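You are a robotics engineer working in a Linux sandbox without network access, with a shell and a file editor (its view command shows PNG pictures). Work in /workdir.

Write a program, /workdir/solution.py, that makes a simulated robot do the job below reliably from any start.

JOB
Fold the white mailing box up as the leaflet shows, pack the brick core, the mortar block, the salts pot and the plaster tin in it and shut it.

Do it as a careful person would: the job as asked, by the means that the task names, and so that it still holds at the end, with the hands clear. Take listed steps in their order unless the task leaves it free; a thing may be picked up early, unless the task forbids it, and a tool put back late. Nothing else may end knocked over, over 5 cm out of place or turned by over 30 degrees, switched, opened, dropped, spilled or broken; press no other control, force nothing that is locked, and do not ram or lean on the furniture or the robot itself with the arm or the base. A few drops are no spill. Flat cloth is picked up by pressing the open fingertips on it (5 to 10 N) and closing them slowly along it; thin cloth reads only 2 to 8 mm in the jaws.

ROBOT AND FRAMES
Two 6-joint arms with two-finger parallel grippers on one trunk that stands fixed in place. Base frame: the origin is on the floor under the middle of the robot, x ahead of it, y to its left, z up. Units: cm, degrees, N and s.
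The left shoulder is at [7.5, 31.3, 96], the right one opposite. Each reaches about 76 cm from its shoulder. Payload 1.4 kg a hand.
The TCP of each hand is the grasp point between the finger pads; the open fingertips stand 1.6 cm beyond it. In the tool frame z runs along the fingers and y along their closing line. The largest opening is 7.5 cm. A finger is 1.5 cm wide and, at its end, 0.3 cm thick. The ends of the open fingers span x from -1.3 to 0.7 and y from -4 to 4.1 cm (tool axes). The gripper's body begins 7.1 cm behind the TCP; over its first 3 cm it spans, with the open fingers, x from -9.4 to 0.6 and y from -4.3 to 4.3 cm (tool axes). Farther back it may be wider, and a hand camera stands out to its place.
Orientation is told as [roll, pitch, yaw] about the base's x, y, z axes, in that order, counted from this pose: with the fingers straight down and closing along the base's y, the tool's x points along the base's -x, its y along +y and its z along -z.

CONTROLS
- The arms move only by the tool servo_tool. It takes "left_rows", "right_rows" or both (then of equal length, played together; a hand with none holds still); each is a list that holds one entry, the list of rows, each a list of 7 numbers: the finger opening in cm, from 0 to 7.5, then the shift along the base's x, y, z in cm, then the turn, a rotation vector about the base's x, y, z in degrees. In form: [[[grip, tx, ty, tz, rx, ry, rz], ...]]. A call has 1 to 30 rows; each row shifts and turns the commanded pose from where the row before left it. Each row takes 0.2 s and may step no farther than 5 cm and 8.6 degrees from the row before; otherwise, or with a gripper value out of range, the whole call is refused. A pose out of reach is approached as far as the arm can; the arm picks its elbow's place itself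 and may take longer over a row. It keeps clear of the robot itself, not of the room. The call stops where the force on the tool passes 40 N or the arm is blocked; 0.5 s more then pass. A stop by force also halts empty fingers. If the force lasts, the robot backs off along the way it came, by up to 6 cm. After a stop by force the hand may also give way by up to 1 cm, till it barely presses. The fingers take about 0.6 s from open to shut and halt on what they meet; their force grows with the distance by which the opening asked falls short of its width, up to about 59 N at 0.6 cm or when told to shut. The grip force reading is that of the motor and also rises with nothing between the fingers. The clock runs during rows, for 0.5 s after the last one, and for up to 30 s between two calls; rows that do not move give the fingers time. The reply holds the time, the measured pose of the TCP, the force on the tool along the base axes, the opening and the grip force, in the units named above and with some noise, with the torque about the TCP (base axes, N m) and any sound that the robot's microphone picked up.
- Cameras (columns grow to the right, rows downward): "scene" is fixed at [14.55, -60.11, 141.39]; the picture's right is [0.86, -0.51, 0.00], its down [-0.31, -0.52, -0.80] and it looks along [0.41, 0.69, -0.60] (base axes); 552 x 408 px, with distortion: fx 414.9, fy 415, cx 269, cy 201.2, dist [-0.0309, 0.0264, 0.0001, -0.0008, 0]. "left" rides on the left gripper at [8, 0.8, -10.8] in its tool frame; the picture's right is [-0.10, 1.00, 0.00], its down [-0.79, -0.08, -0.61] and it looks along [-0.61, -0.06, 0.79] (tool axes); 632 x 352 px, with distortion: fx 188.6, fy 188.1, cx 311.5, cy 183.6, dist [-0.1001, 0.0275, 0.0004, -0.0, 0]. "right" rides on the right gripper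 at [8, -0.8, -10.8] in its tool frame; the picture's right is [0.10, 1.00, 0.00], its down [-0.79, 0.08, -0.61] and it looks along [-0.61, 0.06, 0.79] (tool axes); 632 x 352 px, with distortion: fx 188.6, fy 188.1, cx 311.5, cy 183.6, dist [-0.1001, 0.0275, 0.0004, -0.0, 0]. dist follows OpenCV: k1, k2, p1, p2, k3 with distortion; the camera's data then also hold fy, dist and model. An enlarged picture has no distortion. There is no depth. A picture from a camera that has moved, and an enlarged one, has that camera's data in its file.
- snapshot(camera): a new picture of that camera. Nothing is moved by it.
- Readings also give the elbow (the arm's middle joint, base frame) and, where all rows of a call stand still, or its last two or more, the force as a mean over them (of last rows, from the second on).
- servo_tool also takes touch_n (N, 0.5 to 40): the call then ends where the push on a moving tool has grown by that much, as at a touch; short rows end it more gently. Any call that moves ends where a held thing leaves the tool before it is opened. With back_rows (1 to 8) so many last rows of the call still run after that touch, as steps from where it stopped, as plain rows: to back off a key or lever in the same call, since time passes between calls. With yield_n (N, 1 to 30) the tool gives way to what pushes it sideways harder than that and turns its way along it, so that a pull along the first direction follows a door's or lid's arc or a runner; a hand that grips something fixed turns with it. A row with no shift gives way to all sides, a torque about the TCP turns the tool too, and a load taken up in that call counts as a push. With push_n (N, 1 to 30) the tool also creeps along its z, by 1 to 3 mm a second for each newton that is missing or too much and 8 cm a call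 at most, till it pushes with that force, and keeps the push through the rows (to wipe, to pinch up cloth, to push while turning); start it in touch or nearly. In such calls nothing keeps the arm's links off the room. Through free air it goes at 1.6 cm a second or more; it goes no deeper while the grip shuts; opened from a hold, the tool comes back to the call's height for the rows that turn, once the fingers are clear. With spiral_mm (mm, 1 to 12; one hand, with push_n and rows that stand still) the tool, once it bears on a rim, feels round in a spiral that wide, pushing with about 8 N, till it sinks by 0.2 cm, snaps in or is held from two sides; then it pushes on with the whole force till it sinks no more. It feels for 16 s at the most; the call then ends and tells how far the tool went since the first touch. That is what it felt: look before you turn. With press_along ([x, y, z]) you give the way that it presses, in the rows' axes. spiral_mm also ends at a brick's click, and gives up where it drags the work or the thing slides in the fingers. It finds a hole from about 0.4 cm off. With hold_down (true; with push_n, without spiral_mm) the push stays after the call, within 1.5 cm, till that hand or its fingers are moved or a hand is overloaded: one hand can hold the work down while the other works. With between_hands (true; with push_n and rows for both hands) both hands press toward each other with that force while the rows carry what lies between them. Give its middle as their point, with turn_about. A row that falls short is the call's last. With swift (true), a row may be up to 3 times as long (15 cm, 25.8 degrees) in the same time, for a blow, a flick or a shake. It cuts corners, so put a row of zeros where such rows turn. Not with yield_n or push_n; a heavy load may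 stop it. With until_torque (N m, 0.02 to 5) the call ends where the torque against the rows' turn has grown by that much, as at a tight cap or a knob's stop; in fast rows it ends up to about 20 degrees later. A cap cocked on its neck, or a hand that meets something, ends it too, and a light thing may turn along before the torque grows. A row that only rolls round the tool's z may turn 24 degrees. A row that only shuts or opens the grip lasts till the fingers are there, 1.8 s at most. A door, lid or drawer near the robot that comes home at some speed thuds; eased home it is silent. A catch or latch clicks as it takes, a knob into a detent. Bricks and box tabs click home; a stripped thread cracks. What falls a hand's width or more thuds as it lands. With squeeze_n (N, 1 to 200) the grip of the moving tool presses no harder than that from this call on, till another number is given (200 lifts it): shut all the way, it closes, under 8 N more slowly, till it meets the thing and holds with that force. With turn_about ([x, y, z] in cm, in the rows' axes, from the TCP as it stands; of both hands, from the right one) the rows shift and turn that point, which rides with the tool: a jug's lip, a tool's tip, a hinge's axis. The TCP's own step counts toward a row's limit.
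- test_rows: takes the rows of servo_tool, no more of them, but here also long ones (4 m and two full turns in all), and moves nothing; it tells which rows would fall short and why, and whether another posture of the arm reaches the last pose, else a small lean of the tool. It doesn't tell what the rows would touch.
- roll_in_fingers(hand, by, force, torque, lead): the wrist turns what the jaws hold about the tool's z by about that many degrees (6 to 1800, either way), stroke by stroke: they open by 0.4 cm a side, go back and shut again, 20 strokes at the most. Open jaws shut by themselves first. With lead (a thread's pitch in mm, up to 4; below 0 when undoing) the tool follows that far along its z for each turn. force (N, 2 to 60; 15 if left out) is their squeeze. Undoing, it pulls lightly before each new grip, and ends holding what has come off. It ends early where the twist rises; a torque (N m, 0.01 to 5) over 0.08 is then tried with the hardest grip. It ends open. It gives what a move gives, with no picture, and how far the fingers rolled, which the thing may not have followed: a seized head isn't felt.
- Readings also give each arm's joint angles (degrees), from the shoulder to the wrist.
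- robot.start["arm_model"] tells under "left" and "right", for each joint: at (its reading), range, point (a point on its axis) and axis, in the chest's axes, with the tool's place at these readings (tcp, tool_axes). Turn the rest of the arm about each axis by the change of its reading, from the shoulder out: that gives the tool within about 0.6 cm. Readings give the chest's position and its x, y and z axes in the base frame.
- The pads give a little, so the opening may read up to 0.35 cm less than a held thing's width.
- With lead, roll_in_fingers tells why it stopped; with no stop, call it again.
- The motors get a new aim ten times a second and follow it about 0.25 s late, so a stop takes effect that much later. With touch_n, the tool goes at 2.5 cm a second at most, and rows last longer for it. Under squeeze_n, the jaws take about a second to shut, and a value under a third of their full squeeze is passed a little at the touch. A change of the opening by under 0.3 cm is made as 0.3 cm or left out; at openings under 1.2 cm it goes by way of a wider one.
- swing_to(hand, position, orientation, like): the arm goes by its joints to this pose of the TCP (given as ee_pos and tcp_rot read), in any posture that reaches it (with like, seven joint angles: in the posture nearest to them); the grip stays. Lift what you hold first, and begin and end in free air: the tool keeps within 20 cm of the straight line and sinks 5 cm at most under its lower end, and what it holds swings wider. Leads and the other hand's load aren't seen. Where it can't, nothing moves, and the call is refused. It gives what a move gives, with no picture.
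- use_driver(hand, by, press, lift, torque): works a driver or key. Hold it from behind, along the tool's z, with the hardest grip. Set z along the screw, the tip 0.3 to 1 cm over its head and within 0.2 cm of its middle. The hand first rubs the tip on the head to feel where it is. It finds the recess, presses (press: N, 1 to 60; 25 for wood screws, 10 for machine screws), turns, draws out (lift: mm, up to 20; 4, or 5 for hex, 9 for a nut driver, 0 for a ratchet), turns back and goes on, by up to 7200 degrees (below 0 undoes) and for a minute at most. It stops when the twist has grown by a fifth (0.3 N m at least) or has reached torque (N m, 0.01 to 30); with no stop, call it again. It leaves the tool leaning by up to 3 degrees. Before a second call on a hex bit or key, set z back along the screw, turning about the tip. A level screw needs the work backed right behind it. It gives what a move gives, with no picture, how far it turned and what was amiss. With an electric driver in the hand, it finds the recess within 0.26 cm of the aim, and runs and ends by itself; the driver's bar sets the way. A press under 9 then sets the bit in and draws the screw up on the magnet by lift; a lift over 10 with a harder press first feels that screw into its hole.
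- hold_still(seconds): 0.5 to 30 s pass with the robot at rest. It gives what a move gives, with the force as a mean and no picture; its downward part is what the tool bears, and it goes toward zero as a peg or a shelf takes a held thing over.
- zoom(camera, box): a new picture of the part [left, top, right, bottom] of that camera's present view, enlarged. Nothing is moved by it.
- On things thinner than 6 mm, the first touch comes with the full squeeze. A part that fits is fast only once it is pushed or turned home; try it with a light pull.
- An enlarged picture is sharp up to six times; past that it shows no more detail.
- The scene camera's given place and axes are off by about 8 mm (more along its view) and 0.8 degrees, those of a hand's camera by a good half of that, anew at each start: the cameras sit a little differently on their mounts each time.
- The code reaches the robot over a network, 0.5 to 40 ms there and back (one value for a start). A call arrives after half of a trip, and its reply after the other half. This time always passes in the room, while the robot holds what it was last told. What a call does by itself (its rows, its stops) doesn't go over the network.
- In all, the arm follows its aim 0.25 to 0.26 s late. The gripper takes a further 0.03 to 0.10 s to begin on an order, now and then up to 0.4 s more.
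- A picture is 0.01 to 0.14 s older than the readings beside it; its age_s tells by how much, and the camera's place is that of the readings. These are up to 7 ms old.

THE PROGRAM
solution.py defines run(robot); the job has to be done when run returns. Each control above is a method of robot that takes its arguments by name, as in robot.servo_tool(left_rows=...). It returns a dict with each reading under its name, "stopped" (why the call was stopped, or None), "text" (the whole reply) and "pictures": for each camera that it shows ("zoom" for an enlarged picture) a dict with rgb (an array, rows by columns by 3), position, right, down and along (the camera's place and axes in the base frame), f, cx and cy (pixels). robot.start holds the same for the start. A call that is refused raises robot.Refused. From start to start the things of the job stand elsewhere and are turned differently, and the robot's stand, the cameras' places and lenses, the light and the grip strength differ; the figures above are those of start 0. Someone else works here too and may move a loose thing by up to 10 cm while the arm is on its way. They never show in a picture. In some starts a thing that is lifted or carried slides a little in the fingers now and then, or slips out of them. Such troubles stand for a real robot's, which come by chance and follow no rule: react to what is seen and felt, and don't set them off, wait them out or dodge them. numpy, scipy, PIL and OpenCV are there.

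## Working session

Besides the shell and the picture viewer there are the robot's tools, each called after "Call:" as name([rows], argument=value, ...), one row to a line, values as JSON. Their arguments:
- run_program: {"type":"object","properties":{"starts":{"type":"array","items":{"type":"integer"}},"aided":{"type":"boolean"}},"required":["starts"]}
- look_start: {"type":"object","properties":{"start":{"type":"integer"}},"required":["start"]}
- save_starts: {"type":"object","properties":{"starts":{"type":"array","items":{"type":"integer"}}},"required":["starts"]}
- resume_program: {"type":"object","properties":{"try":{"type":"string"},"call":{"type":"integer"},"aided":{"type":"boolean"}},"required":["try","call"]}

Start 0 reads:
clock: 0.0
left_ee_pos: [23.42, 49.35, 98.68]
left_tcp_rot: [0.7, 0.0, 0.2]
left_wrist_force: [-0.3, -0.1, -0.3]
left_torque: [0.01, -0.01, 0.01]
left_finger_gap: 7.51
left_grip_force: 0.0
left_joint angles: [-41.3, 3.8, 0.0, 99.1, 76.6, 90.6, -41.1]
left_elbow: [8.81, 32.5, 122.31]
right_ee_pos: [26.2, -7.12, 100.32]
right_tcp_rot: [0.6, 0.1, 0.3]
right_wrist_force: [-0.1, 0.3, -0.9]
right_torque: [0.02, 0.0, -0.03]
right_finger_gap: 7.51
right_grip_force: 0.0
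right_joint angles: [42.7, 14.1, 0.0, 83.4, 82.2, 89.5, 42.4]
right_elbow: [12.21, -24.32, 121.6]
chest position: [0.01, 0.0, 95.99]
chest axes: [[1.0, -0.0002, 0.0], [0.0002, 1.0, 0.0], [0.0, 0.0, 1.0]]
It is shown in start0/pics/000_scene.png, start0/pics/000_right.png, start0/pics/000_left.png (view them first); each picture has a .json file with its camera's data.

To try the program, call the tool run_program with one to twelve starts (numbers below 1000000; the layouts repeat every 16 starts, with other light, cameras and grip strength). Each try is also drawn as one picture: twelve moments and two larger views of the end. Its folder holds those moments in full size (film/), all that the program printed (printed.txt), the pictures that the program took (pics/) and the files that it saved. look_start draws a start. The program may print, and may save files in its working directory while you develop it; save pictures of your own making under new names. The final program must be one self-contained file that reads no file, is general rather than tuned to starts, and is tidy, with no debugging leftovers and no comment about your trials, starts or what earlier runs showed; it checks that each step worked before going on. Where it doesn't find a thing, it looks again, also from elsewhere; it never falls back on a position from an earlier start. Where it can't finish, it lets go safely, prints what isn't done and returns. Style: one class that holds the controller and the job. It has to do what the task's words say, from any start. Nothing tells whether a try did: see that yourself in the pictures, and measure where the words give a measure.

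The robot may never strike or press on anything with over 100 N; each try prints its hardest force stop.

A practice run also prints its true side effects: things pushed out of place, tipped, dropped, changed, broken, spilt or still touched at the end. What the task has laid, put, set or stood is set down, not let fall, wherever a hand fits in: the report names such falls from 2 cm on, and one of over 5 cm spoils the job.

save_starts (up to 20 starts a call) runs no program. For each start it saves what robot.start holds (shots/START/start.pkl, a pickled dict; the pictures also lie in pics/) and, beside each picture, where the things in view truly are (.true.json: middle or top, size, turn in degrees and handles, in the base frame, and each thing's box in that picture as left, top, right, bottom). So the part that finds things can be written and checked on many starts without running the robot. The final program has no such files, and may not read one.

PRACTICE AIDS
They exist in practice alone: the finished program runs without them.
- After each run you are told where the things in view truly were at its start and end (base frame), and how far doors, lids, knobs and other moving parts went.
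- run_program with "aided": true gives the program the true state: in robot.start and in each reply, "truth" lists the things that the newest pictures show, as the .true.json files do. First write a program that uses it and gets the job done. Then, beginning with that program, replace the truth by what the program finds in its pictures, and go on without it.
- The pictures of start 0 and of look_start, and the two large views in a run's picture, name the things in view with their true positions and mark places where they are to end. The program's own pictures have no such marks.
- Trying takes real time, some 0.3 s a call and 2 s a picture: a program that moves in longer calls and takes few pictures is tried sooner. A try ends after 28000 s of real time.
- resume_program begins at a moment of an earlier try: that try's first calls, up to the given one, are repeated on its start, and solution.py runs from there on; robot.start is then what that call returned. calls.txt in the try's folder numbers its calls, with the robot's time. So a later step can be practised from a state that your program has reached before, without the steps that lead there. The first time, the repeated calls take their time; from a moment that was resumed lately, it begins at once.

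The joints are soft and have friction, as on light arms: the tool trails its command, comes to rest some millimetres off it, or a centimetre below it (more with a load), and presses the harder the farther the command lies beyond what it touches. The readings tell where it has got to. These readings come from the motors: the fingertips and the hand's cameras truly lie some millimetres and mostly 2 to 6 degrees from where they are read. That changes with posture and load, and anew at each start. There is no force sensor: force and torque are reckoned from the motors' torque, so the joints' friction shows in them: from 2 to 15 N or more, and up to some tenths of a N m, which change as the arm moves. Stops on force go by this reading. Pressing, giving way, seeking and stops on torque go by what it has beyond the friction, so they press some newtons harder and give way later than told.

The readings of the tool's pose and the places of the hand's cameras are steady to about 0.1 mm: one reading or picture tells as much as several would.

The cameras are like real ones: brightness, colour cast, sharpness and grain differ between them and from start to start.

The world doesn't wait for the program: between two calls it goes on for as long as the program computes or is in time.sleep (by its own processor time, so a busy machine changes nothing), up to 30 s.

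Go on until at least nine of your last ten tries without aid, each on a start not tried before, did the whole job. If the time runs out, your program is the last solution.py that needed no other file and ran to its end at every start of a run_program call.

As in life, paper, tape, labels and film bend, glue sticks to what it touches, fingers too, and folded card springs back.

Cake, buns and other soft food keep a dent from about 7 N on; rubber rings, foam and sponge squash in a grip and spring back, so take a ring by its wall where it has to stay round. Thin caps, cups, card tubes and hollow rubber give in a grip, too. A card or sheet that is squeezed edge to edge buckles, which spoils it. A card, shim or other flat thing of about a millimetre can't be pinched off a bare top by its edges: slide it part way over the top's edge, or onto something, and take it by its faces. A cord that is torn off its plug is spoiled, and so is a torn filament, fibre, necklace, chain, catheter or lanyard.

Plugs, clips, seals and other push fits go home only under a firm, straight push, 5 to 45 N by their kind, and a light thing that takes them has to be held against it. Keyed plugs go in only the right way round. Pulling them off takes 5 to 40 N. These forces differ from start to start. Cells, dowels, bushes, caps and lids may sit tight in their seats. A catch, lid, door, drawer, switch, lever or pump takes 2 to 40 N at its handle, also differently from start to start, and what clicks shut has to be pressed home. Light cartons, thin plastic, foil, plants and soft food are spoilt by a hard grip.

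```bash
cd /workdir; ls -laR . | head -50; cat start0/pics/*.json; nproc; free -g; python3 -c "import cv2, numpy, scipy; print(cv2.__version__, numpy.__version__, scipy.__version__)"
```

```text
.:
total 16
drwxr-xr-x  4 agent agent 4096 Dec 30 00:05 .
drwxr-xr-x 22 root  root  4096 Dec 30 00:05 ..
drwxr-xr-x  2 agent agent 4096 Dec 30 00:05 pics
drwxr-xr-x  3 agent agent 4096 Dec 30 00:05 start0

./pics:
total 8
drwxr-xr-x 2 agent agent 4096 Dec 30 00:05 .
drwxr-xr-x 4 agent agent 4096 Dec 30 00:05 ..

./start0:
total 12
drwxr-xr-x 3 agent agent 4096 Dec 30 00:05 .
drwxr-xr-x 4 agent agent 4096 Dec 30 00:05 ..
drwxr-xr-x 2 agent agent 4096 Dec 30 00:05 pics

./start0/pics:
total 1008
drwxr-xr-x 2 agent agent   4096 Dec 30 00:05 .
drwxr-xr-x 3 agent agent   4096 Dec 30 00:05 ..
-rw-r--r-- 1 agent agent    269 Jan  1  1970 000_left.json
-rw-r--r-- 1 agent agent 332284 Jan  1  1970 000_left.png
-rw-r--r-- 1 agent agent    272 Jan  1  1970 000_right.json
-rw-r--r-- 1 agent agent 317786 Jan  1  1970 000_right.png
-rw-r--r-- 1 agent agent    275 Jan  1  1970 000_scene.json
-rw-r--r-- 1 agent agent 352314 Jan  1  1970 000_scene.png
{"position": [15.41, 50.01, 109.52], "right": [0.0934, 0.9955, 0.012], "down": [0.788, -0.0814, 0.6103], "along": [0.6086, -0.0475, -0.792], "f": 188.6, "cx": 311.5, "cy": 183.6, "fy": 188.1, "dist": [-0.1001, 0.0275, 0.0004, -0.0, 0], "model": "radial", "age_s": 0.02}{"position": [18.19, -8.03, 111.14], "right": [-0.1047, 0.9945, 0.0099], "down": [0.7883, 0.0769, 0.6105], "along": [0.6064, 0.0717, -0.7919], "f": 188.6, "cx": 311.5, "cy": 183.6, "fy": 188.1, "dist": [-0.1001, 0.0275, 0.0004, -0.0, 0], "model": "radial", "age_s": 0.036}{"position": [14.55, -60.11, 141.39], "right": [0.859, -0.5119, 0.0], "down": [-0.3076, -0.5162, -0.7994], "along":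 [0.4092, 0.6867, -0.6009], "f": 414.9, "cx": 269.0, "cy": 201.2, "fy": 415.0, "dist": [-0.0309, 0.0264, 0.0001, -0.0008, 0], "model": "radial", "age_s": 0.042}2
               total        used        free      shared  buff/cache   available
Mem:               3           0           3           0           0           3
Swap:              0           0           0
4.12.0 2.3.5 1.16.1
```

View /workdir/start0/pics/000_scene.png

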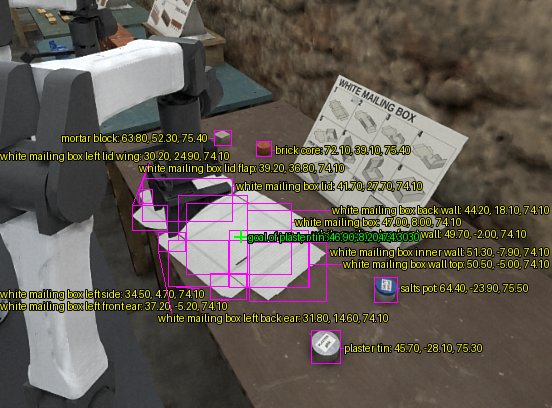

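View /workdir/start0/pics/000_right.png

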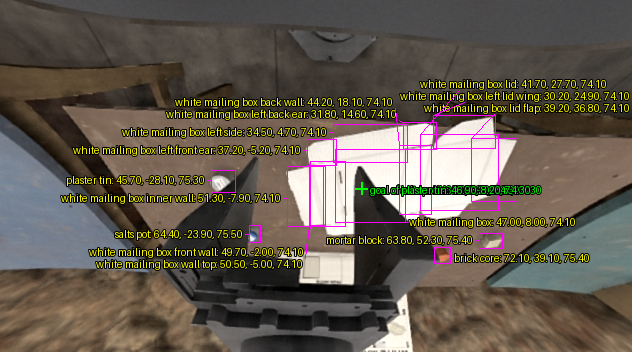

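View /workdir/start0/pics/000_left.png

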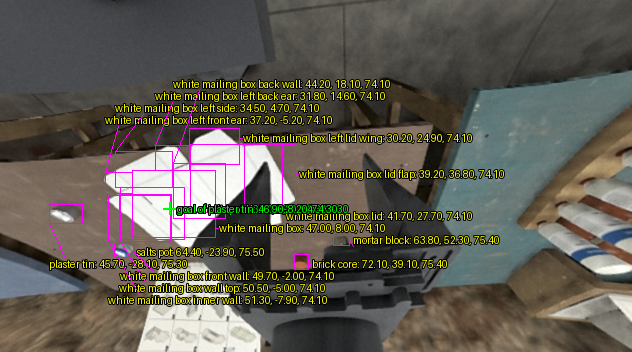

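Call:
save_starts(starts=[0,1,2,3,4,5,6,7,8,9,10,11,12,13,14,15])

```text
shots/0: start.pkl, pics/000_scene.true.json, pics/000_right.true.json, pics/000_left.true.json
shots/1: start.pkl, pics/000_scene.true.json, pics/000_right.true.json, pics/000_left.true.json
shots/2: start.pkl, pics/000_scene.true.json, pics/000_right.true.json, pics/000_left.true.json
shots/3: start.pkl, pics/000_scene.true.json, pics/000_right.true.json, pics/000_left.true.json
shots/4: start.pkl, pics/000_scene.true.json, pics/000_right.true.json, pics/000_left.true.json
shots/5: start.pkl, pics/000_scene.true.json, pics/000_right.true.json, pics/000_left.true.json
shots/6: start.pkl, pics/000_scene.true.json, pics/000_right.true.json, pics/000_left.true.json
shots/7: start.pkl, pics/000_scene.true.json, pics/000_right.true.json, pics/000_left.true.json
shots/8: start.pkl, pics/000_scene.true.json, pics/000_right.true.json, pics/000_left.true.json
shots/9: start.pkl, pics/000_scene.true.json, pics/000_right.true.json, pics/000_left.true.json
shots/10: start.pkl, pics/000_scene.true.json, pics/000_right.true.json, pics/000_left.true.json
shots/11: start.pkl, pics/000_scene.true.json, pics/000_right.true.json, pics/000_left.true.json
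shots/12: start.pkl, pics/000_scene.true.json, pics/000_right.true.json, pics/000_left.true.json
shots/13: start.pkl, pics/000_scene.true.json, pics/000_right.true.json, pics/000_left.true.json
shots/14: start.pkl, pics/000_scene.true.json, pics/000_right.true.json, pics/000_left.true.json
shots/15: start.pkl, pics/000_scene.true.json, pics/000_right.true.json, pics/000_left.true.json
```

```bash
cd /workdir; ls -la shots/0 shots/0/pics; cat shots/0/pics/000_scene.true.json; python3 -c "
import pickle
d=pickle.load(open('shots/0/start.pkl','rb'))
for k,v in d.items():
    if k=='pictures':
        for c,p in v.items(): print(c,{a:(b.shape if hasattr(b,'shape') else b) for a,b in p.items()})
    else: print(k,repr(v))
"
```

```text
shots/0:
total 1984
drwxr-xr-x  3 agent agent    4096 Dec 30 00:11 .
drwxr-xr-x 18 agent agent    4096 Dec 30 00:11 ..
drwxr-xr-x  2 agent agent    4096 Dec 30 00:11 pics
-rw-r--r--  1 agent agent 2015365 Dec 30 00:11 start.pkl

shots/0/pics:
total 964
drwxr-xr-x 2 agent agent   4096 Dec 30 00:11 .
drwxr-xr-x 3 agent agent   4096 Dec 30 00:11 ..
-rw-r--r-- 1 agent agent    269 Jan  1  1970 000_left.json
-rw-r--r-- 1 agent agent 315150 Jan  1  1970 000_left.png
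-rw-r--r-- 1 agent agent   3242 Jan  1  1970 000_left.true.json
-rw-r--r-- 1 agent agent    272 Jan  1  1970 000_right.json
-rw-r--r-- 1 agent agent 297898 Jan  1  1970 000_right.png
-rw-r--r-- 1 agent agent   3244 Jan  1  1970 000_right.true.json
-rw-r--r-- 1 agent agent    275 Jan  1  1970 000_scene.json
-rw-r--r-- 1 agent agent 336383 Jan  1  1970 000_scene.png
-rw-r--r-- 1 agent agent   3244 Jan  1  1970 000_scene.true.json
{"time_s": 0.0, "things": [{"name": "white mailing box", "centre": [47.0, 8.0, 74.1], "size": [20.3, 15.3, 0.3], "yaw": 15.0, "tilt": 0, "foot_top_z": [74.0, 74.3], "box": [186, 203, 291, 274]}, {"name": "brick core", "centre": [72.1, 39.1, 75.4], "size": [4.4, 4.4, 2.9], "yaw": 20.0, "tilt": 0, "foot_top_z": [74.0, 76.9], "box": [256, 141, 271, 156]}, {"name": "white mailing box inside", "top": [46.9, 8.2, 74.3], "size": [17.6, 11.6], "yaw": 15.0}, {"name": "mortar block", "centre": [63.8, 52.3, 75.4], "size": [4.0, 4.0, 2.8], "yaw": -166.0, "tilt": 0, "foot_top_z": [74.0, 76.8], "box": [214, 130, 231, 145]}, {"name": "salts pot", "centre": [64.4, -23.9, 75.5], "size": [4.4, 4.4, 3.0], "yaw": 43.0, "tilt": 0, "foot_top_z": [74.0, 77.0], "box": [374, 277, 397, 302]}, {"name": "plaster tin", "centre": [45.7, -28.1, 75.3], "size": [5.2, 5.2, 2.6], "yaw": 17.0, "tilt": 0, "foot_top_z": [74.0, 76.6], "box": [311, 330, 340, 363]}, {"name": "white mailing box left front ear", "centre": [37.2, -5.2, 74.1], "handles": [[38.8, -7.1, 74.1]], "moves": "turns", "axis": [-0.97, -0.26, 0.0], "pivot": [36.3, -2.4, 74.1], "now": -0.0, "shut_open": [90.0, 0.0], "box": [210, 273, 246, 299]}, {"name": "white mailing box left side", "centre": [34.5, 4.7, 74.1], "moves": "turns", "axis": [-0.26, 0.97, 0.0], "pivot": [37.2, 5.4, 74.1], "now": 0.0, "shut_open": [90.0, 0.0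], "box": [168, 240, 228, 286]}, {"name": "white mailing box lid flap", "centre": [39.2, 36.8, 74.1], "handles": [[38.8, 38.3, 74.1]], "moves": "turns", "axis": [0.97, 0.26, 0.0], "pivot": [39.8, 34.5, 74.1], "now": 0.0, "shut_open": [90.0, 0.0], "box": [139, 189, 152, 203]}, {"name": "white mailing box left lid wing", "centre": [30.2, 24.9, 74.1], "handles": [[28.1, 25.7, 74.1]], "moves": "turns", "axis": [-0.26, 0.97, 0.0], "pivot": [32.3, 25.1, 74.1], "now": 0.0, "shut_open": [90.0, 0.0], "box": [132, 205, 167, 230]}, {"name": "white mailing box left back ear", "centre": [31.8, 14.6, 74.1], "handles": [[32.3, 17.0, 74.1]], "moves": "turns", "axis": [0.97, 0.26, 0.0], "pivot": [32.5, 11.7, 74.1], "now": 0.0, "shut_open": [90.0, 0.0], "box": [158, 232, 185, 251]}, {"name": "white mailing box front wall", "centre": [49.7, -2.0, 74.1], "moves": "turns", "axis": [-0.97, -0.26, 0.0], "pivot": [49.0, 0.6, 74.1], "now": -0.0, "shut_open": [90.0, 0.0], "box": [229, 230, 308, 287]}, {"name": "white mailing box wall top", "centre": [50.5, -5.0, 74.1], "moves": "turns", "axis": [-0.97, -0.26, 0.0], "pivot": [50.4, -4.7, 74.1], "now": -0.0, "shut_open": [90.0, 0.0], "box": [247, 240, 309, 287]}, {"name": "white mailing box inner wall", "centre": [51.3, -7.9, 74.1], "handles": [[51.8, -9.8, 74.1]], "moves": "turns", "axis": [-0.97, -0.26, 0.0], "pivot": [50.6, -5.3, 74.1], "now": -0.0, "shut_open": [90.0, 0.0], "box": [249, 242, 326, 301]}, {"name": "white mailing box lid", "centre": [41.7, 27.7, 74.1], "moves": "turns", "axis": [0.97, 0.26, 0.0], "pivot": [43.5, 20.7, 74.1], "now": 0.0, "shut_open": [90.0, 0.0], "box": [142, 178, 232, 221]}, {"name": "white mailing box back wall", "centre": [44.2, 18.1, 74.1], "moves": "turns", "axis": [0.97, 0.26, 0.0], "pivot": [45.0, 15.4, 74.1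], "now": -0.0, "shut_open": [90.0, 0.0], "box": [178, 195, 247, 240]}]}stopped None
text 'clock: 0.0\nleft_ee_pos: [23.42, 49.35, 98.68]\nleft_tcp_rot: [0.7, 0.0, 0.2]\nleft_wrist_force: [-0.3, -0.1, -0.3]\nleft_torque: [0.01, -0.01, 0.01]\nleft_finger_gap: 7.51\nleft_grip_force: 0.0\nleft_joint angles: [-41.3, 3.8, 0.0, 99.1, 76.6, 90.6, -41.1]\nleft_elbow: [8.81, 32.5, 122.31]\nright_ee_pos: [26.2, -7.12, 100.32]\nright_tcp_rot: [0.6, 0.1, 0.3]\nright_wrist_force: [-0.1, 0.3, -0.9]\nright_torque: [0.02, 0.0, -0.03]\nright_finger_gap: 7.51\nright_grip_force: 0.0\nright_joint angles: [42.7, 14.1, 0.0, 83.4, 82.2, 89.5, 42.4]\nright_elbow: [12.21, -24.32, 121.6]\nchest position: [0.01, 0.0, 95.99]\nchest axes: [[1.0, -0.0002, 0.0], [0.0002, 1.0, 0.0], [0.0, 0.0, 1.0]]'
clock 0.0
left_ee_pos [23.42, 49.35, 98.68]
left_tcp_rot [0.7, 0.0, 0.2]
left_wrist_force [-0.3, -0.1, -0.3]
left_torque [0.01, -0.01, 0.01]
left_finger_gap 7.51
left_grip_force 0.0
left_joint angles [-41.3, 3.8, 0.0, 99.1, 76.6, 90.6, -41.1]
left_elbow [8.81, 32.5, 122.31]
right_ee_pos [26.2, -7.12, 100.32]
right_tcp_rot [0.6, 0.1, 0.3]
right_wrist_force [-0.1, 0.3, -0.9]
right_torque [0.02, 0.0, -0.03]
right_finger_gap 7.51
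right_grip_force 0.0
right_joint angles [42.7, 14.1, 0.0, 83.4, 82.2, 89.5, 42.4]
right_elbow [12.21, -24.32, 121.6]
chest position [0.01, 0.0, 95.99]
chest axes [[1.0, -0.0002, 0.0], [0.0002, 1.0, 0.0], [0.0, 0.0, 1.0]]
scene {'position': (3,), 'right': (3,), 'down': (3,), 'along': (3,), 'f': 414.9, 'cx': 269.0, 'cy': 201.2, 'fy': 415.0, 'dist': (5,), 'model': 'radial', 'age_s': 0.042, 'rgb': (408, 552, 3)}
right {'position': (3,), 'right': (3,), 'down': (3,), 'along': (3,), 'f': 188.6, 'cx': 311.5, 'cy': 183.6, 'fy': 188.1, 'dist': (5,), 'model': 'radial', 'age_s': 0.036, 'rgb': (352, 632, 3)}
left {'position': (3,), 'right': (3,), 'down': (3,), 'along': (3,), 'f': 188.6, 'cx': 311.5, 'cy': 183.6, 'fy': 188.1, 'dist': (5,), 'model': 'radial', 'age_s': 0.02, 'rgb': (352, 632, 3)}
arm_model {'left': {'at': [-41.26, 3.79, 0.0, 99.13, 76.65, 90.57, -41.1], 'range': [[-148.0, 173.0], [-88.0, 118.0], [0.0, 0.0], [2.0, 175.0], [-88.0, 88.0], [2.0, 178.0], [-118.0, 118.0]], 'point': [[6.0, 30.0, -4.09], [7.51, 31.32, 0.0], [7.51, 31.32, 0.0], [8.82, 32.47, 26.34], [27.78, 49.1, 26.71], [30.79, 51.75, 19.34], [27.81, 49.18, 15.78]], 'axis': [[0.0, 0.0, -1.0], [-0.6595, 0.7517, 0.0], [0.0, 0.0, 0.0], [-0.6595, 0.7517, 0.0], [-0.6595, 0.7517, 0.0], [0.7517, 0.6595, 0.0076], [0.0008, -0.0125, 0.9999]], 'slides': [False, False, False, False, False, False, False], 'tcp': [23.4, 49.34, 2.69], 'tool_axes': [[-1.0, -0.0029, 0.0007], [-0.0029, 0.9999, 0.0125], [-0.0008, 0.0125, -0.9999]]}, 'right': {'at': [42.71, 14.14, 0.0, 83.4, 82.2, 89.48, 42.36], 'range': [[-148.0, 173.0], [-88.0, 118.0], [0.0, 0.0], [2.0, 175.0], [-88.0, 88.0], [2.0, 178.0], [-118.0, 118.0]], 'point': [[6.0, -30.0, -4.09], [7.47, -28.64, 0.0], [7.47, -28.64, 0.0], [12.2, -24.27, 25.6], [30.63, -7.26, 28.34], [33.56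, -4.56, 20.96], [30.65, -7.2, 17.41]], 'axis': [[0.0, 0.0, 1.0], [-0.6783, 0.7348, 0.0], [0.0, 0.0, 0.0], [-0.6783, 0.7348, 0.0], [-0.6783, 0.7348, 0.0], [-0.7347, -0.6783, -0.0047], [-0.0027, 0.0098, -0.9999]], 'slides': [False, False, False, False, False, False, False], 'tcp': [26.21, -7.1, 4.32], 'tool_axes': [[-1.0, -0.0062, 0.0026], [-0.0061, 0.9999, 0.0098], [-0.0027, 0.0098, -0.9999]]}}
```

```bash
cd /workdir; python3 -c "
import pickle,numpy as np
from PIL import Image
ims=[]
for s in range(16):
    d=pickle.load(open(f'shots/{s}/start.pkl','rb'))
    ims.append(d['pictures']['scene']['rgb'])
    print(s,ims[-1].shape)
H=max(i.shape[0] for i in ims);W=max(i.shape[1] for i in ims)
for k in range(2):
    m=np.zeros((H*3,W*3,3),np.uint8)
    for j,i in enumerate(ims[k*8:k*8+8]):
        m[j//3*H:j//3*H+i.shape[0],j%3*W:j%3*W+i.shape[1]]=i
    Image.fromarray(m).save(f'/tmp/m{k}.png')
"
```

```text
0 (408, 552, 3)
1 (408, 552, 3)
2 (408, 552, 3)
3 (408, 552, 3)
4 (408, 552, 3)
5 (408, 552, 3)
6 (408, 552, 3)
7 (408, 552, 3)
8 (408, 552, 3)
9 (408, 552, 3)
10 (408, 552, 3)
11 (408, 552, 3)
12 (408, 552, 3)
13 (408, 552, 3)
14 (408, 552, 3)
15 (408, 552, 3)
```

View /tmp/m0.png

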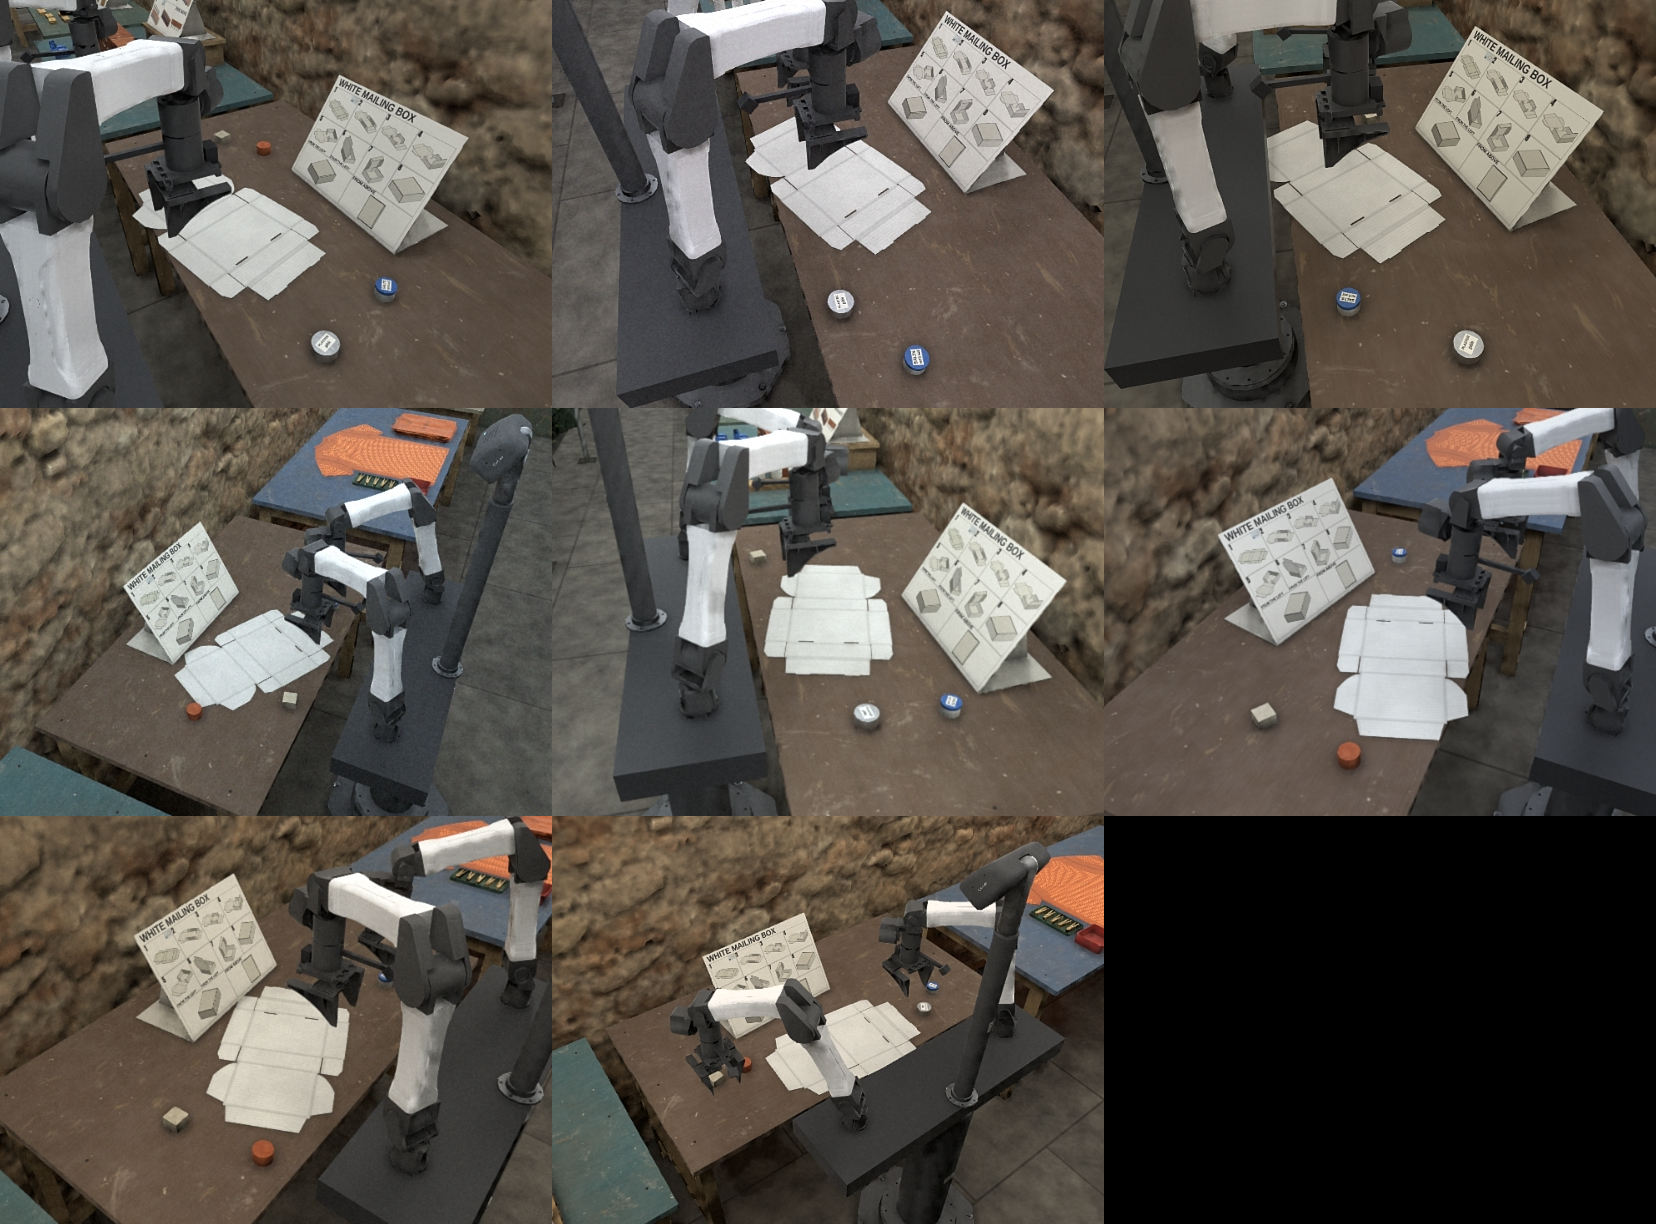

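View /tmp/m1.png

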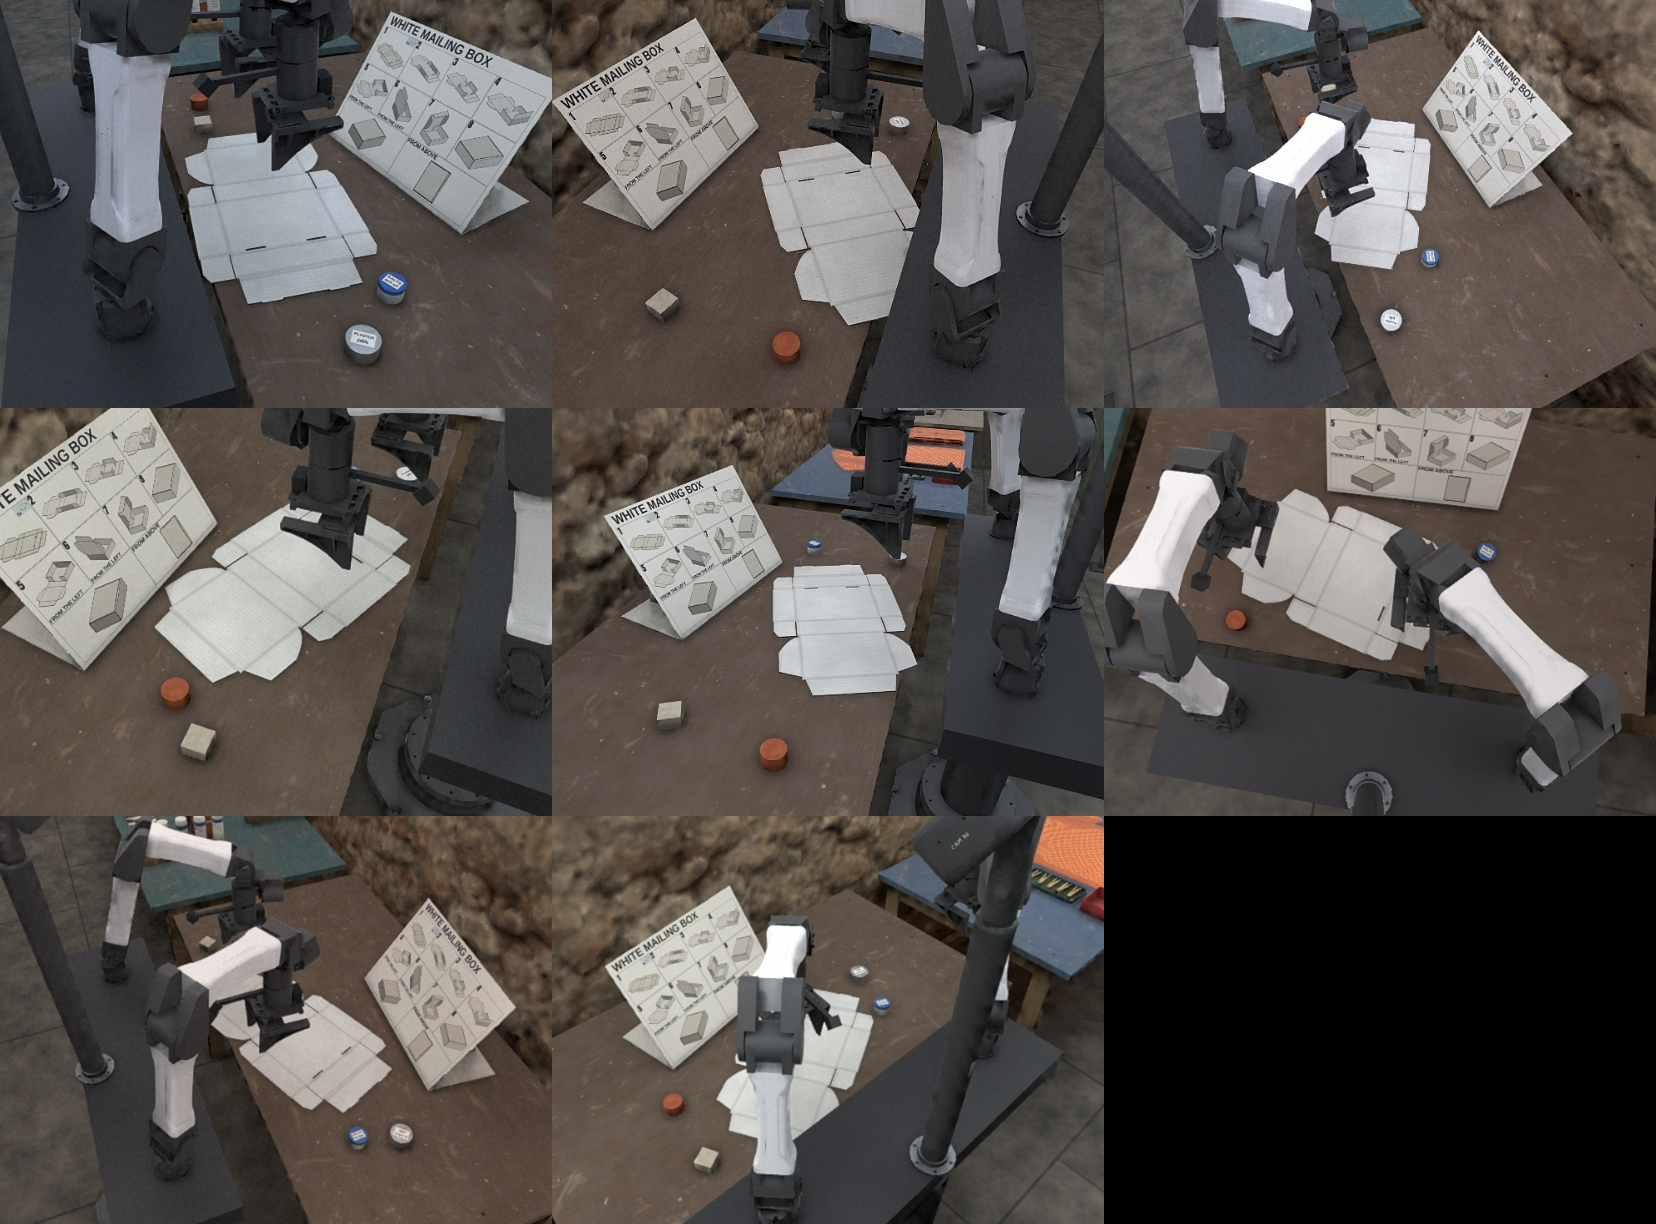

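```bash
cd /workdir; python3 -c "
import pickle,json,numpy as np
for s in range(16):
    d=pickle.load(open(f'shots/{s}/start.pkl','rb'))
    T={}
    for c in ['scene','left','right']:
        for t in json.load(open(f'shots/{s}/pics/000_{c}.true.json'))['things']: T[t['name']]=t
    b=T['white mailing box']
    print(s,'box',b['centre'],b['size'],b['yaw'],'in',T['white mailing box inside']['size'],'L',d['left_ee_pos'],'R',d['right_ee_pos'],'chest',d['chest position'],'cam',d['pictures']['scene']['position'])
    print('    ',[(n[:6],T[n]['centre'],T[n]['size']) for n in ['brick core','mortar block','salts pot','plaster tin'] if n in T], [n for n in T if 'box' not in n and n not in ['brick core','mortar block','salts pot','plaster tin']])
"
```

```text
0 box [47.0, 8.0, 74.1] [20.3, 15.3, 0.3] 15.0 in [17.6, 11.6] L [23.42, 49.35, 98.68] R [26.2, -7.12, 100.32] chest [0.01, 0.0, 95.99] cam [ 14.55 -60.11 141.39]
     [('brick ', [72.1, 39.1, 75.4], [4.4, 4.4, 2.9]), ('mortar', [63.8, 52.3, 75.4], [4.0, 4.0, 2.8]), ('salts ', [64.4, -23.9, 75.5], [4.4, 4.4, 3.0]), ('plaste', [45.7, -28.1, 75.3], [5.2, 5.2, 2.6])] []
1 box [43.1, -2.1, 74.1] [20.3, 15.3, 0.3] 24.0 in [17.6, 11.6] L [31.31, 11.57, 95.29] R [29.39, -15.78, 101.34] chest [0.0, 0.01, 96.0] cam [ 15.   -73.14 151.51]
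     [('brick ', [45.5, 30.0, 75.4], [4.4, 4.4, 2.9]), ('mortar', [50.8, 41.9, 75.4], [4.0, 4.0, 2.8]), ('salts ', [40.0, -48.0, 75.5], [4.4, 4.4, 3.0]), ('plaste', [30.7, -33.3, 75.3], [5.2, 5.2, 2.6])] []
2 box [35.6, -2.5, 74.1] [20.3, 15.3, 0.3] 28.0 in [17.6, 11.6] L [31.74, 9.93, 95.37] R [27.66, -18.72, 101.41] chest [0.02, 0.01, 96.02] cam [ 21.83 -79.08 147.23]
     [('brick ', [35.5, 33.4, 75.4], [4.4, 4.4, 2.9]), ('mortar', [44.8, 26.2, 75.4], [4.0, 4.0, 2.8]), ('salts ', [28.4, -32.4, 75.5], [4.4, 4.4, 3.0]), ('plaste', [46.7, -45.4, 75.3], [5.2, 5.2, 2.6])] []
3 box [50.1, 3.3, 74.1] [20.3, 15.3, 0.3] -29.0 in [17.6, 11.6] L [29.49, 15.59, 100.32] R [31.01, -12.12, 95.31] chest [0.01, 0.0, 95.98] cam [-1.3000e-01  1.2084e+02  1.9967e+02]
     [('brick ', [59.4, 38.1, 75.4], [4.4, 4.4, 2.9]), ('mortar', [35.7, 22.5, 75.4], [4.0, 4.0, 2.8]), ('salts ', [38.7, -24.9, 75.5], [4.4, 4.4, 3.0]), ('plaste', [62.0, -42.4, 75.3], [5.2, 5.2, 2.6])] []
4 box [38.9, 5.5, 74.1] [20.3, 15.3, 0.3] -15.0 in [17.6, 11.6] L [32.98, 21.68, 95.14] R [26.59, -6.34, 100.65] chest [-0.01, 0.01, 96.0] cam [  10.93 -104.3   154.68]
     [('brick ', [36.5, 40.1, 75.4], [4.4, 4.4, 2.9]), ('mortar', [25.4, 44.5, 75.4], [4.0, 4.0, 2.8]), ('salts ', [56.5, -30.1, 75.5], [4.4, 4.4, 3.0]), ('plaste', [38.5, -29.1, 75.3], [5.2, 5.2, 2.6])] []
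5 box [52.8, 8.8, 74.1] [20.3, 15.3, 0.3] 19.0 in [17.6, 11.6] L [33.81, 20.23, 95.28] R [31.59, -11.08, 95.31] chest [0.01, 0.01, 95.98] cam [ 16.32 109.08 159.15]
     [('brick ', [49.1, 48.3, 75.4], [4.4, 4.4, 2.9]), ('mortar', [69.9, 46.1, 75.4], [4.0, 4.0, 2.8]), ('salts ', [68.3, -27.4, 75.5], [4.4, 4.4, 3.0]), ('plaste', [52.6, -27.5, 75.3], [5.2, 5.2, 2.6])] []
6 box [51.1, 3.8, 74.1] [20.3, 15.3, 0.3] 26.0 in [17.6, 11.6] L [28.05, 18.32, 101.96] R [30.59, -13.28, 95.34] chest [-0.01, 0.01, 96.0] cam [ -7.98  92.15 164.82]
     [('brick ', [31.9, 38.5, 75.4], [4.4, 4.4, 2.9]), ('mortar', [52.0, 43.0, 75.4], [4.0, 4.0, 2.8]), ('salts ', [41.3, -32.2, 75.5], [4.4, 4.4, 3.0]), ('plaste', [66.3, -30.6, 75.3], [5.2, 5.2, 2.6])] []
7 box [39.1, 1.2, 74.1] [20.3, 15.3, 0.3] -4.0 in [17.6, 11.6] L [30.17, 55.53, 95.34] R [25.94, -8.8, 100.32] chest [-0.01, -0.01, 96.0] cam [-59.61  87.56 204.19]
     [('brick ', [49.7, 40.2, 75.4], [4.4, 4.4, 2.9]), ('mortar', [50.3, 50.4, 75.4], [4.0, 4.0, 2.8]), ('salts ', [42.3, -36.2, 75.5], [4.4, 4.4, 3.0]), ('plaste', [35.8, -25.7, 75.3], [5.2, 5.2, 2.6])] []
8 box [34.5, -4.3, 74.1] [20.3, 15.3, 0.3] -4.0 in [17.6, 11.6] L [31.05, 11.94, 95.23] R [30.67, -12.31, 95.19] chest [-0.02, 0.01, 95.99] cam [  9.43 -75.79 136.85]
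     [('brick ', [30.4, 44.7, 75.4], [4.4, 4.4, 2.9]), ('mortar', [28.7, 33.0, 75.4], [4.0, 4.0, 2.8]), ('salts ', [45.8, -27.7, 75.5], [4.4, 4.4, 3.0]), ('plaste', [36.7, -35.8, 75.3], [5.2, 5.2, 2.6])] []
9 box [34.8, -6.1, 74.1] [20.3, 15.3, 0.3] 35.0 in [17.6, 11.6] L [26.58, 5.9, 98.82] R [37.24, -21.1, 95.2] chest [-0.01, 0.0, 96.0] cam [ 12.78  70.01 145.11]
     [('brick ', [30.9, 33.1, 75.4], [4.4, 4.4, 2.9]), ('mortar', [54.2, 32.6, 75.4], [4.0, 4.0, 2.8]), ('salts ', [44.9, -38.0, 75.5], [4.4, 4.4, 3.0]), ('plaste', [28.2, -36.4, 75.3], [5.2, 5.2, 2.6])] []
10 box [47.0, 10.7, 74.1] [20.3, 15.3, 0.3] 148.0 in [17.6, 11.6] L [35.05, 24.44, 95.23] R [26.66, -6.03, 95.32] chest [-0.01, 0.01, 96.0] cam [ 18.76 -48.31 168.31]
     [('brick ', [31.4, 35.0, 75.4], [4.4, 4.4, 2.9]), ('mortar', [43.9, 46.7, 75.4], [4.0, 4.0, 2.8]), ('salts ', [47.5, -22.6, 75.5], [4.4, 4.4, 3.0]), ('plaste', [31.1, -33.2, 75.3], [5.2, 5.2, 2.6])] []
11 box [44.8, 5.5, 74.1] [20.3, 15.3, 0.3] -24.0 in [17.6, 11.6] L [34.31, 19.4, 95.14] R [27.14, -4.11, 95.24] chest [0.0, 0.02, 96.0] cam [ 23.66  78.92 150.65]
     [('brick ', [54.5, 42.9, 75.4], [4.4, 4.4, 2.9]), ('mortar', [47.2, 49.0, 75.4], [4.0, 4.0, 2.8]), ('salts ', [45.1, -22.5, 75.5], [4.4, 4.4, 3.0]), ('plaste', [33.0, -27.1, 75.3], [5.2, 5.2, 2.6])] []
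12 box [44.7, -0.7, 74.1] [20.3, 15.3, 0.3] 23.0 in [17.6, 11.6] L [28.09, 17.95, 102.07] R [31.47, -10.5, 95.2] chest [0.0, 0.01, 96.01] cam [ 21.09  87.91 134.38]
     [('brick ', [41.2, 47.7, 75.4], [4.4, 4.4, 2.9]), ('mortar', [61.8, 45.7, 75.4], [4.0, 4.0, 2.8]), ('salts ', [58.8, -26.2, 75.5], [4.4, 4.4, 3.0]), ('plaste', [33.2, -27.1, 75.3], [5.2, 5.2, 2.6])] []
13 box [39.9, 9.0, 74.1] [20.3, 15.3, 0.3] -14.0 in [17.6, 11.6] L [34.99, 31.35, 95.11] R [27.02, -4.52, 95.15] chest [0.0, -0.0, 96.01] cam [ 14.51   2.27 175.97]
     [('brick ', [25.4, 35.9, 75.4], [4.4, 4.4, 2.9]), ('mortar', [45.1, 43.5, 75.4], [4.0, 4.0, 2.8]), ('salts ', [50.9, -18.4, 75.5], [4.4, 4.4, 3.0]), ('plaste', [32.3, -19.5, 75.3], [5.2, 5.2, 2.6])] []
14 box [49.7, -4.2, 74.1] [20.3, 15.3, 0.3] 22.0 in [17.6, 11.6] L [35.13, 18.26, 95.2] R [29.61, -15.32, 100.82] chest [-0.02, 0.01, 96.02] cam [  5.41 -84.42 185.59]
     [('brick ', [44.8, 38.7, 75.4], [4.4, 4.4, 2.9]), ('mortar', [35.7, 45.1, 75.4], [4.0, 4.0, 2.8]), ('salts ', [47.5, -33.6, 75.5], [4.4, 4.4, 3.0]), ('plaste', [57.2, -36.7, 75.3], [5.2, 5.2, 2.6])] []
15 box [43.5, -9.1, 74.1] [20.3, 15.3, 0.3] 31.0 in [17.6, 11.6] L [26.75, 5.24, 98.34] R [29.84, -55.54, 95.26] chest [-0.0, -0.01, 95.99] cam [-30.57  53.63 178.93]
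     [('brick ', [47.5, 28.5, 75.4], [4.4, 4.4, 2.9]), ('mortar', [30.1, 30.8, 75.4], [4.0, 4.0, 2.8]), ('salts ', [37.7, -31.9, 75.5], [4.4, 4.4, 3.0]), ('plaste', [51.7, -36.9, 75.3], [5.2, 5.2, 2.6])] []
```

```bash
cd /workdir; cat > solution.py <<'EOF'
import numpy as np
from PIL import Image
def run(robot):
    r=robot.servo_tool(left_rows=[[[7.5,0,3,1,0,0,0]]*8], right_rows=[[[7.5,0,0,2,0,0,0]]*8])
    print(r['text']); print(r.keys(), r['pictures'].keys())
    for i,b in enumerate([[330,0,552,240],[350,20,460,110],[430,50,552,160],[340,60,440,150],[410,100,530,190],[180,120,390,310],[180,200,290,310],[290,180,390,300],[180,120,280,200],[270,120,370,200]]):
        r=robot.zoom(camera='scene',box=b)
        p=r['pictures']['zoom']
        print({k:(v.shape if k=='rgb' else v) for k,v in p.items()})
        Image.fromarray(p['rgb']).save(f'z{i}.png')
    print(r['text'])
EOF
```

```text
(no output)
```

Call:
run_program(starts=[8], aided=true)

```text
start 8: the program ran to its end; ended at 3 s after 11 calls; force stops 0; side effects: none; picture: runs/002_start8/film.png
truly, at the start (base frame, cm): white mailing box middle [34.5, -4.3, 74.1], turned -4.0 degrees; brick core middle [30.4, 44.7, 75.4], turned -50.0 degrees; white mailing box inside top [34.6, -4.1, 74.3], turned -4.0 degrees; mortar block middle [28.7, 33.0, 75.4], turned -94.0 degrees; salts pot middle [45.8, -27.7, 75.5], turned -62.0 degrees; plaster tin middle [36.7, -35.8, 75.3], turned -37.0 degrees; white mailing box front wall middle [33.8, -14.7, 74.1], turned to -0.0 degrees (shut 90.0, open 0.0); white mailing box lid middle [36.1, 16.0, 74.1], turned to 0.0 degrees (shut 90.0, open 0.0); white mailing box wall top middle [33.5, -17.8, 74.1], turned to -0.0 degrees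 (shut 90.0, open 0.0); white mailing box back wall middle [35.3, 6.1, 74.1], turned to -0.0 degrees (shut 90.0, open 0.0); white mailing box left lid wing middle [24.4, 17.2, 74.1], turned to 0.0 degrees (shut 90.0, open 0.0); white mailing box inner wall middle [33.3, -20.8, 74.1], turned to -0.0 degrees (shut 90.0, open 0.0); white mailing box left front ear middle [20.9, -13.6, 74.1], turned to -0.0 degrees (shut 90.0, open 0.0); white mailing box left back ear middle [22.5, 6.9, 74.1], turned to 0.0 degrees (shut 90.0, open 0.0); white mailing box left side middle [21.7, -3.3, 74.1], turned to 0.0 degrees (shut 90.0, open 0.0); white mailing box lid flap middle [36.8, 25.4, 74.1], turned to 0.0 degrees (shut 90.0, open 0.0)
truly, at the end (base frame, cm): white mailing box middle [34.5, -4.3, 74.1], turned -4.0 degrees; brick core middle [30.4, 44.7, 75.4], turned -50.0 degrees; white mailing box inside top [34.6, -4.1, 74.3], turned -4.0 degrees; mortar block middle [28.7, 33.0, 75.4], turned -94.0 degrees; salts pot middle [45.8, -27.7, 75.5], turned -62.0 degrees; plaster tin middle [36.7, -35.8, 75.3], turned -37.0 degrees; white mailing box lid flap middle [36.8, 25.4, 74.1], turned to 0.0 degrees (shut 90.0, open 0.0); white mailing box lid middle [36.1, 16.0, 74.1], turned to 0.0 degrees (shut 90.0, open 0.0); white mailing box left lid wing middle [24.4, 17.2, 74.1], turned to 0.0 degrees (shut 90.0, open 0.0); white mailing box front wall middle [33.8, -14.7, 74.1], turned to -0.0 degrees (shut 90.0, open 0.0); white mailing box wall top middle [33.5, -17.8, 74.1], turned to -0.0 degrees (shut 90.0, open 0.0); white mailing box left front ear middle [20.9, -13.6, 74.1], turned to -0.0 degrees (shut 90.0, open 0.0); white mailing box inner wall middle [33.3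, -20.8, 74.1], turned to -0.0 degrees (shut 90.0, open 0.0); white mailing box left side middle [21.7, -3.3, 74.1], turned to 0.0 degrees (shut 90.0, open 0.0); white mailing box back wall middle [35.3, 6.1, 74.1], turned to -0.0 degrees (shut 90.0, open 0.0); white mailing box right lid wing middle [47.9, 15.4, 74.1], turned to 0.0 degrees (shut 90.0, open 0.0)
truly, parts that move: white mailing box front wall turns from 90 (shut) to 0 (open) degrees: -0 at the start, -0 to -0 on the way, -0 at the end; white mailing box lid turns from 90 (shut) to 0 (open) degrees: 0 at the start, 0 to 0 on the way, 0 at the end; white mailing box wall top turns from 90 (shut) to 0 (open) degrees: -0 at the start, -0 to -0 on the way, -0 at the end; white mailing box back wall turns from 90 (shut) to 0 (open) degrees: -0 at the start, -0 to -0 on the way, -0 at the end; white mailing box left lid wing turns from 90 (shut) to 0 (open) degrees: 0 at the start, 0 to 0 on the way, 0 at the end; white mailing box inner wall turns from 90 (shut) to 0 (open) degrees: -0 at the start, -0 to -0 on the way, -0 at the end; white mailing box left front ear turns from 90 (shut) to 0 (open) degrees: -0 at the start, -0 to -0 on the way, -0 at the end; white mailing box left back ear turns from 90 (shut) to 0 (open) degrees: 0 at the start, 0 to 0 on the way, 0 at the end
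74, -0.5755, -0.796 ]), 'along': array([ 0.2464,  0.7569, -0.6053]), 'f': 874.1, 'cx': 63.9, 'cy': 344.4, 'age_s': 0.09, 'rgb': (411, 552, 3)}
{'position': array([  9.43, -75.79, 136.85]), 'right': array([ 0.9509, -0.3096,  0.    ]), 'down': array([-0.1874, -0.5755, -0.796 ]), 'along': array([ 0.2464,  0.7569, -0.6053]), 'f': 2324.4, 'cx': -341.2, 'cy': 823.0, 'age_s': 0.097, 'rgb': (411, 552, 3)}
{'position': array([  9.43, -75.79, 136.85]), 'right': array([ 0.9509, -0.3096,  0.    ]), 'down': array([-0.1874, -0.5755, -0.796 ]), 'along': array([ 0.2464,  0.7569, -0.6053]), 'f': 1903.3, 'cx': -510.6, 'cy': 563.3, 'age_s': 0.057, 'rgb': (411, 552, 3)}
{'position': array([  9.43, -75.79, 136.85]), 'right': array([ 0.9509, -0.3096,  0.    ]), 'down': array([-0.1874, -0.5755, -0.796 ]), 'along': array([ 0.2464,  0.7569, -0.6053]), 'f': 2333.0, 'cx': -274.4, 'cy': 642.8, 'age_s': 0.083, 'rgb': (411, 552, 3)}
{'position': array([  9.43, -75.79, 136.85]), 'right': array([ 0.9509, -0.3096,  0.    ]), 'down': array([-0.1874, -0.5755, -0.796 ]), 'along': array([ 0.2464,  0.7569, -0.6053]), 'f': 2330.8, 'cx': -639.1, 'cy': 461.4, 'age_s': 0.033, 'rgb': (411, 552, 3)}
{'position': array([  9.43, -75.79, 136.85]), 'right': array([ 0.9509, -0.3096,  0.    ]), 'down': array([-0.1874, -0.5755, -0.796 ]), 'along': array([ 0.2464,  0.7569, -0.6053]), 'f': 1110.7, 'cx': 241.1, 'cy': 175.5, 'age_s': 0.05, 'rgb': (411, 552, 3)}
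{'position': array([  9.43, -75.79, 136.85]), 'right': array([ 0.9509, -0.3096,  0.    ]), 'down': array([-0.1874, -0.5755, -0.796 ]), 'along': array([ 0.2464,  0.7569, -0.6053]), 'f': 1922.1, 'cx': 402.8, 'cy': 4.2, 'age_s': 0.077, 'rgb': (411, 552, 3)}
{'position': array([  9.43, -75.79, 136.85]), 'right': array([ 0.9509, -0.3096,  0.    ]), 'down': array([-0.1874, -0.5755, -0.796 ]), 'along': array([ 0.2464,  0.7569, -0.6053]), 'f': 1759.1, 'cx': 32.8, 'cy': 72.4, 'age_s': 0.047, 'rgb': (411, 552, 3)}
{'position': array([  9.43, -75.79, 136.85]), 'right': array([ 0.9509, -0.3096,  0.    ]), 'down': array([-0.1874, -0.5755, -0.796 ]), 'along': array([ 0.2464,  0.7569, -0.6053]), 'f': 2642.3, 'cx': 475.9, 'cy': 416.7, 'age_s': 0.083, 'rgb': (411, 552, 3)}
{'position': array([  9.43, -75.79, 136.85]), 'right': array([ 0.9509, -0.3096,  0.    ]), 'down': array([-0.1874, -0.5755, -0.796 ]), 'along': array([ 0.2464,  0.7569, -0.6053]), 'f': 2639.5, 'cx': 13.9, 'cy': 416.7, 'age_s': 0.053, 'rgb': (411, 552, 3)}
5.12 times; it has an f, cx and cy of its own
```

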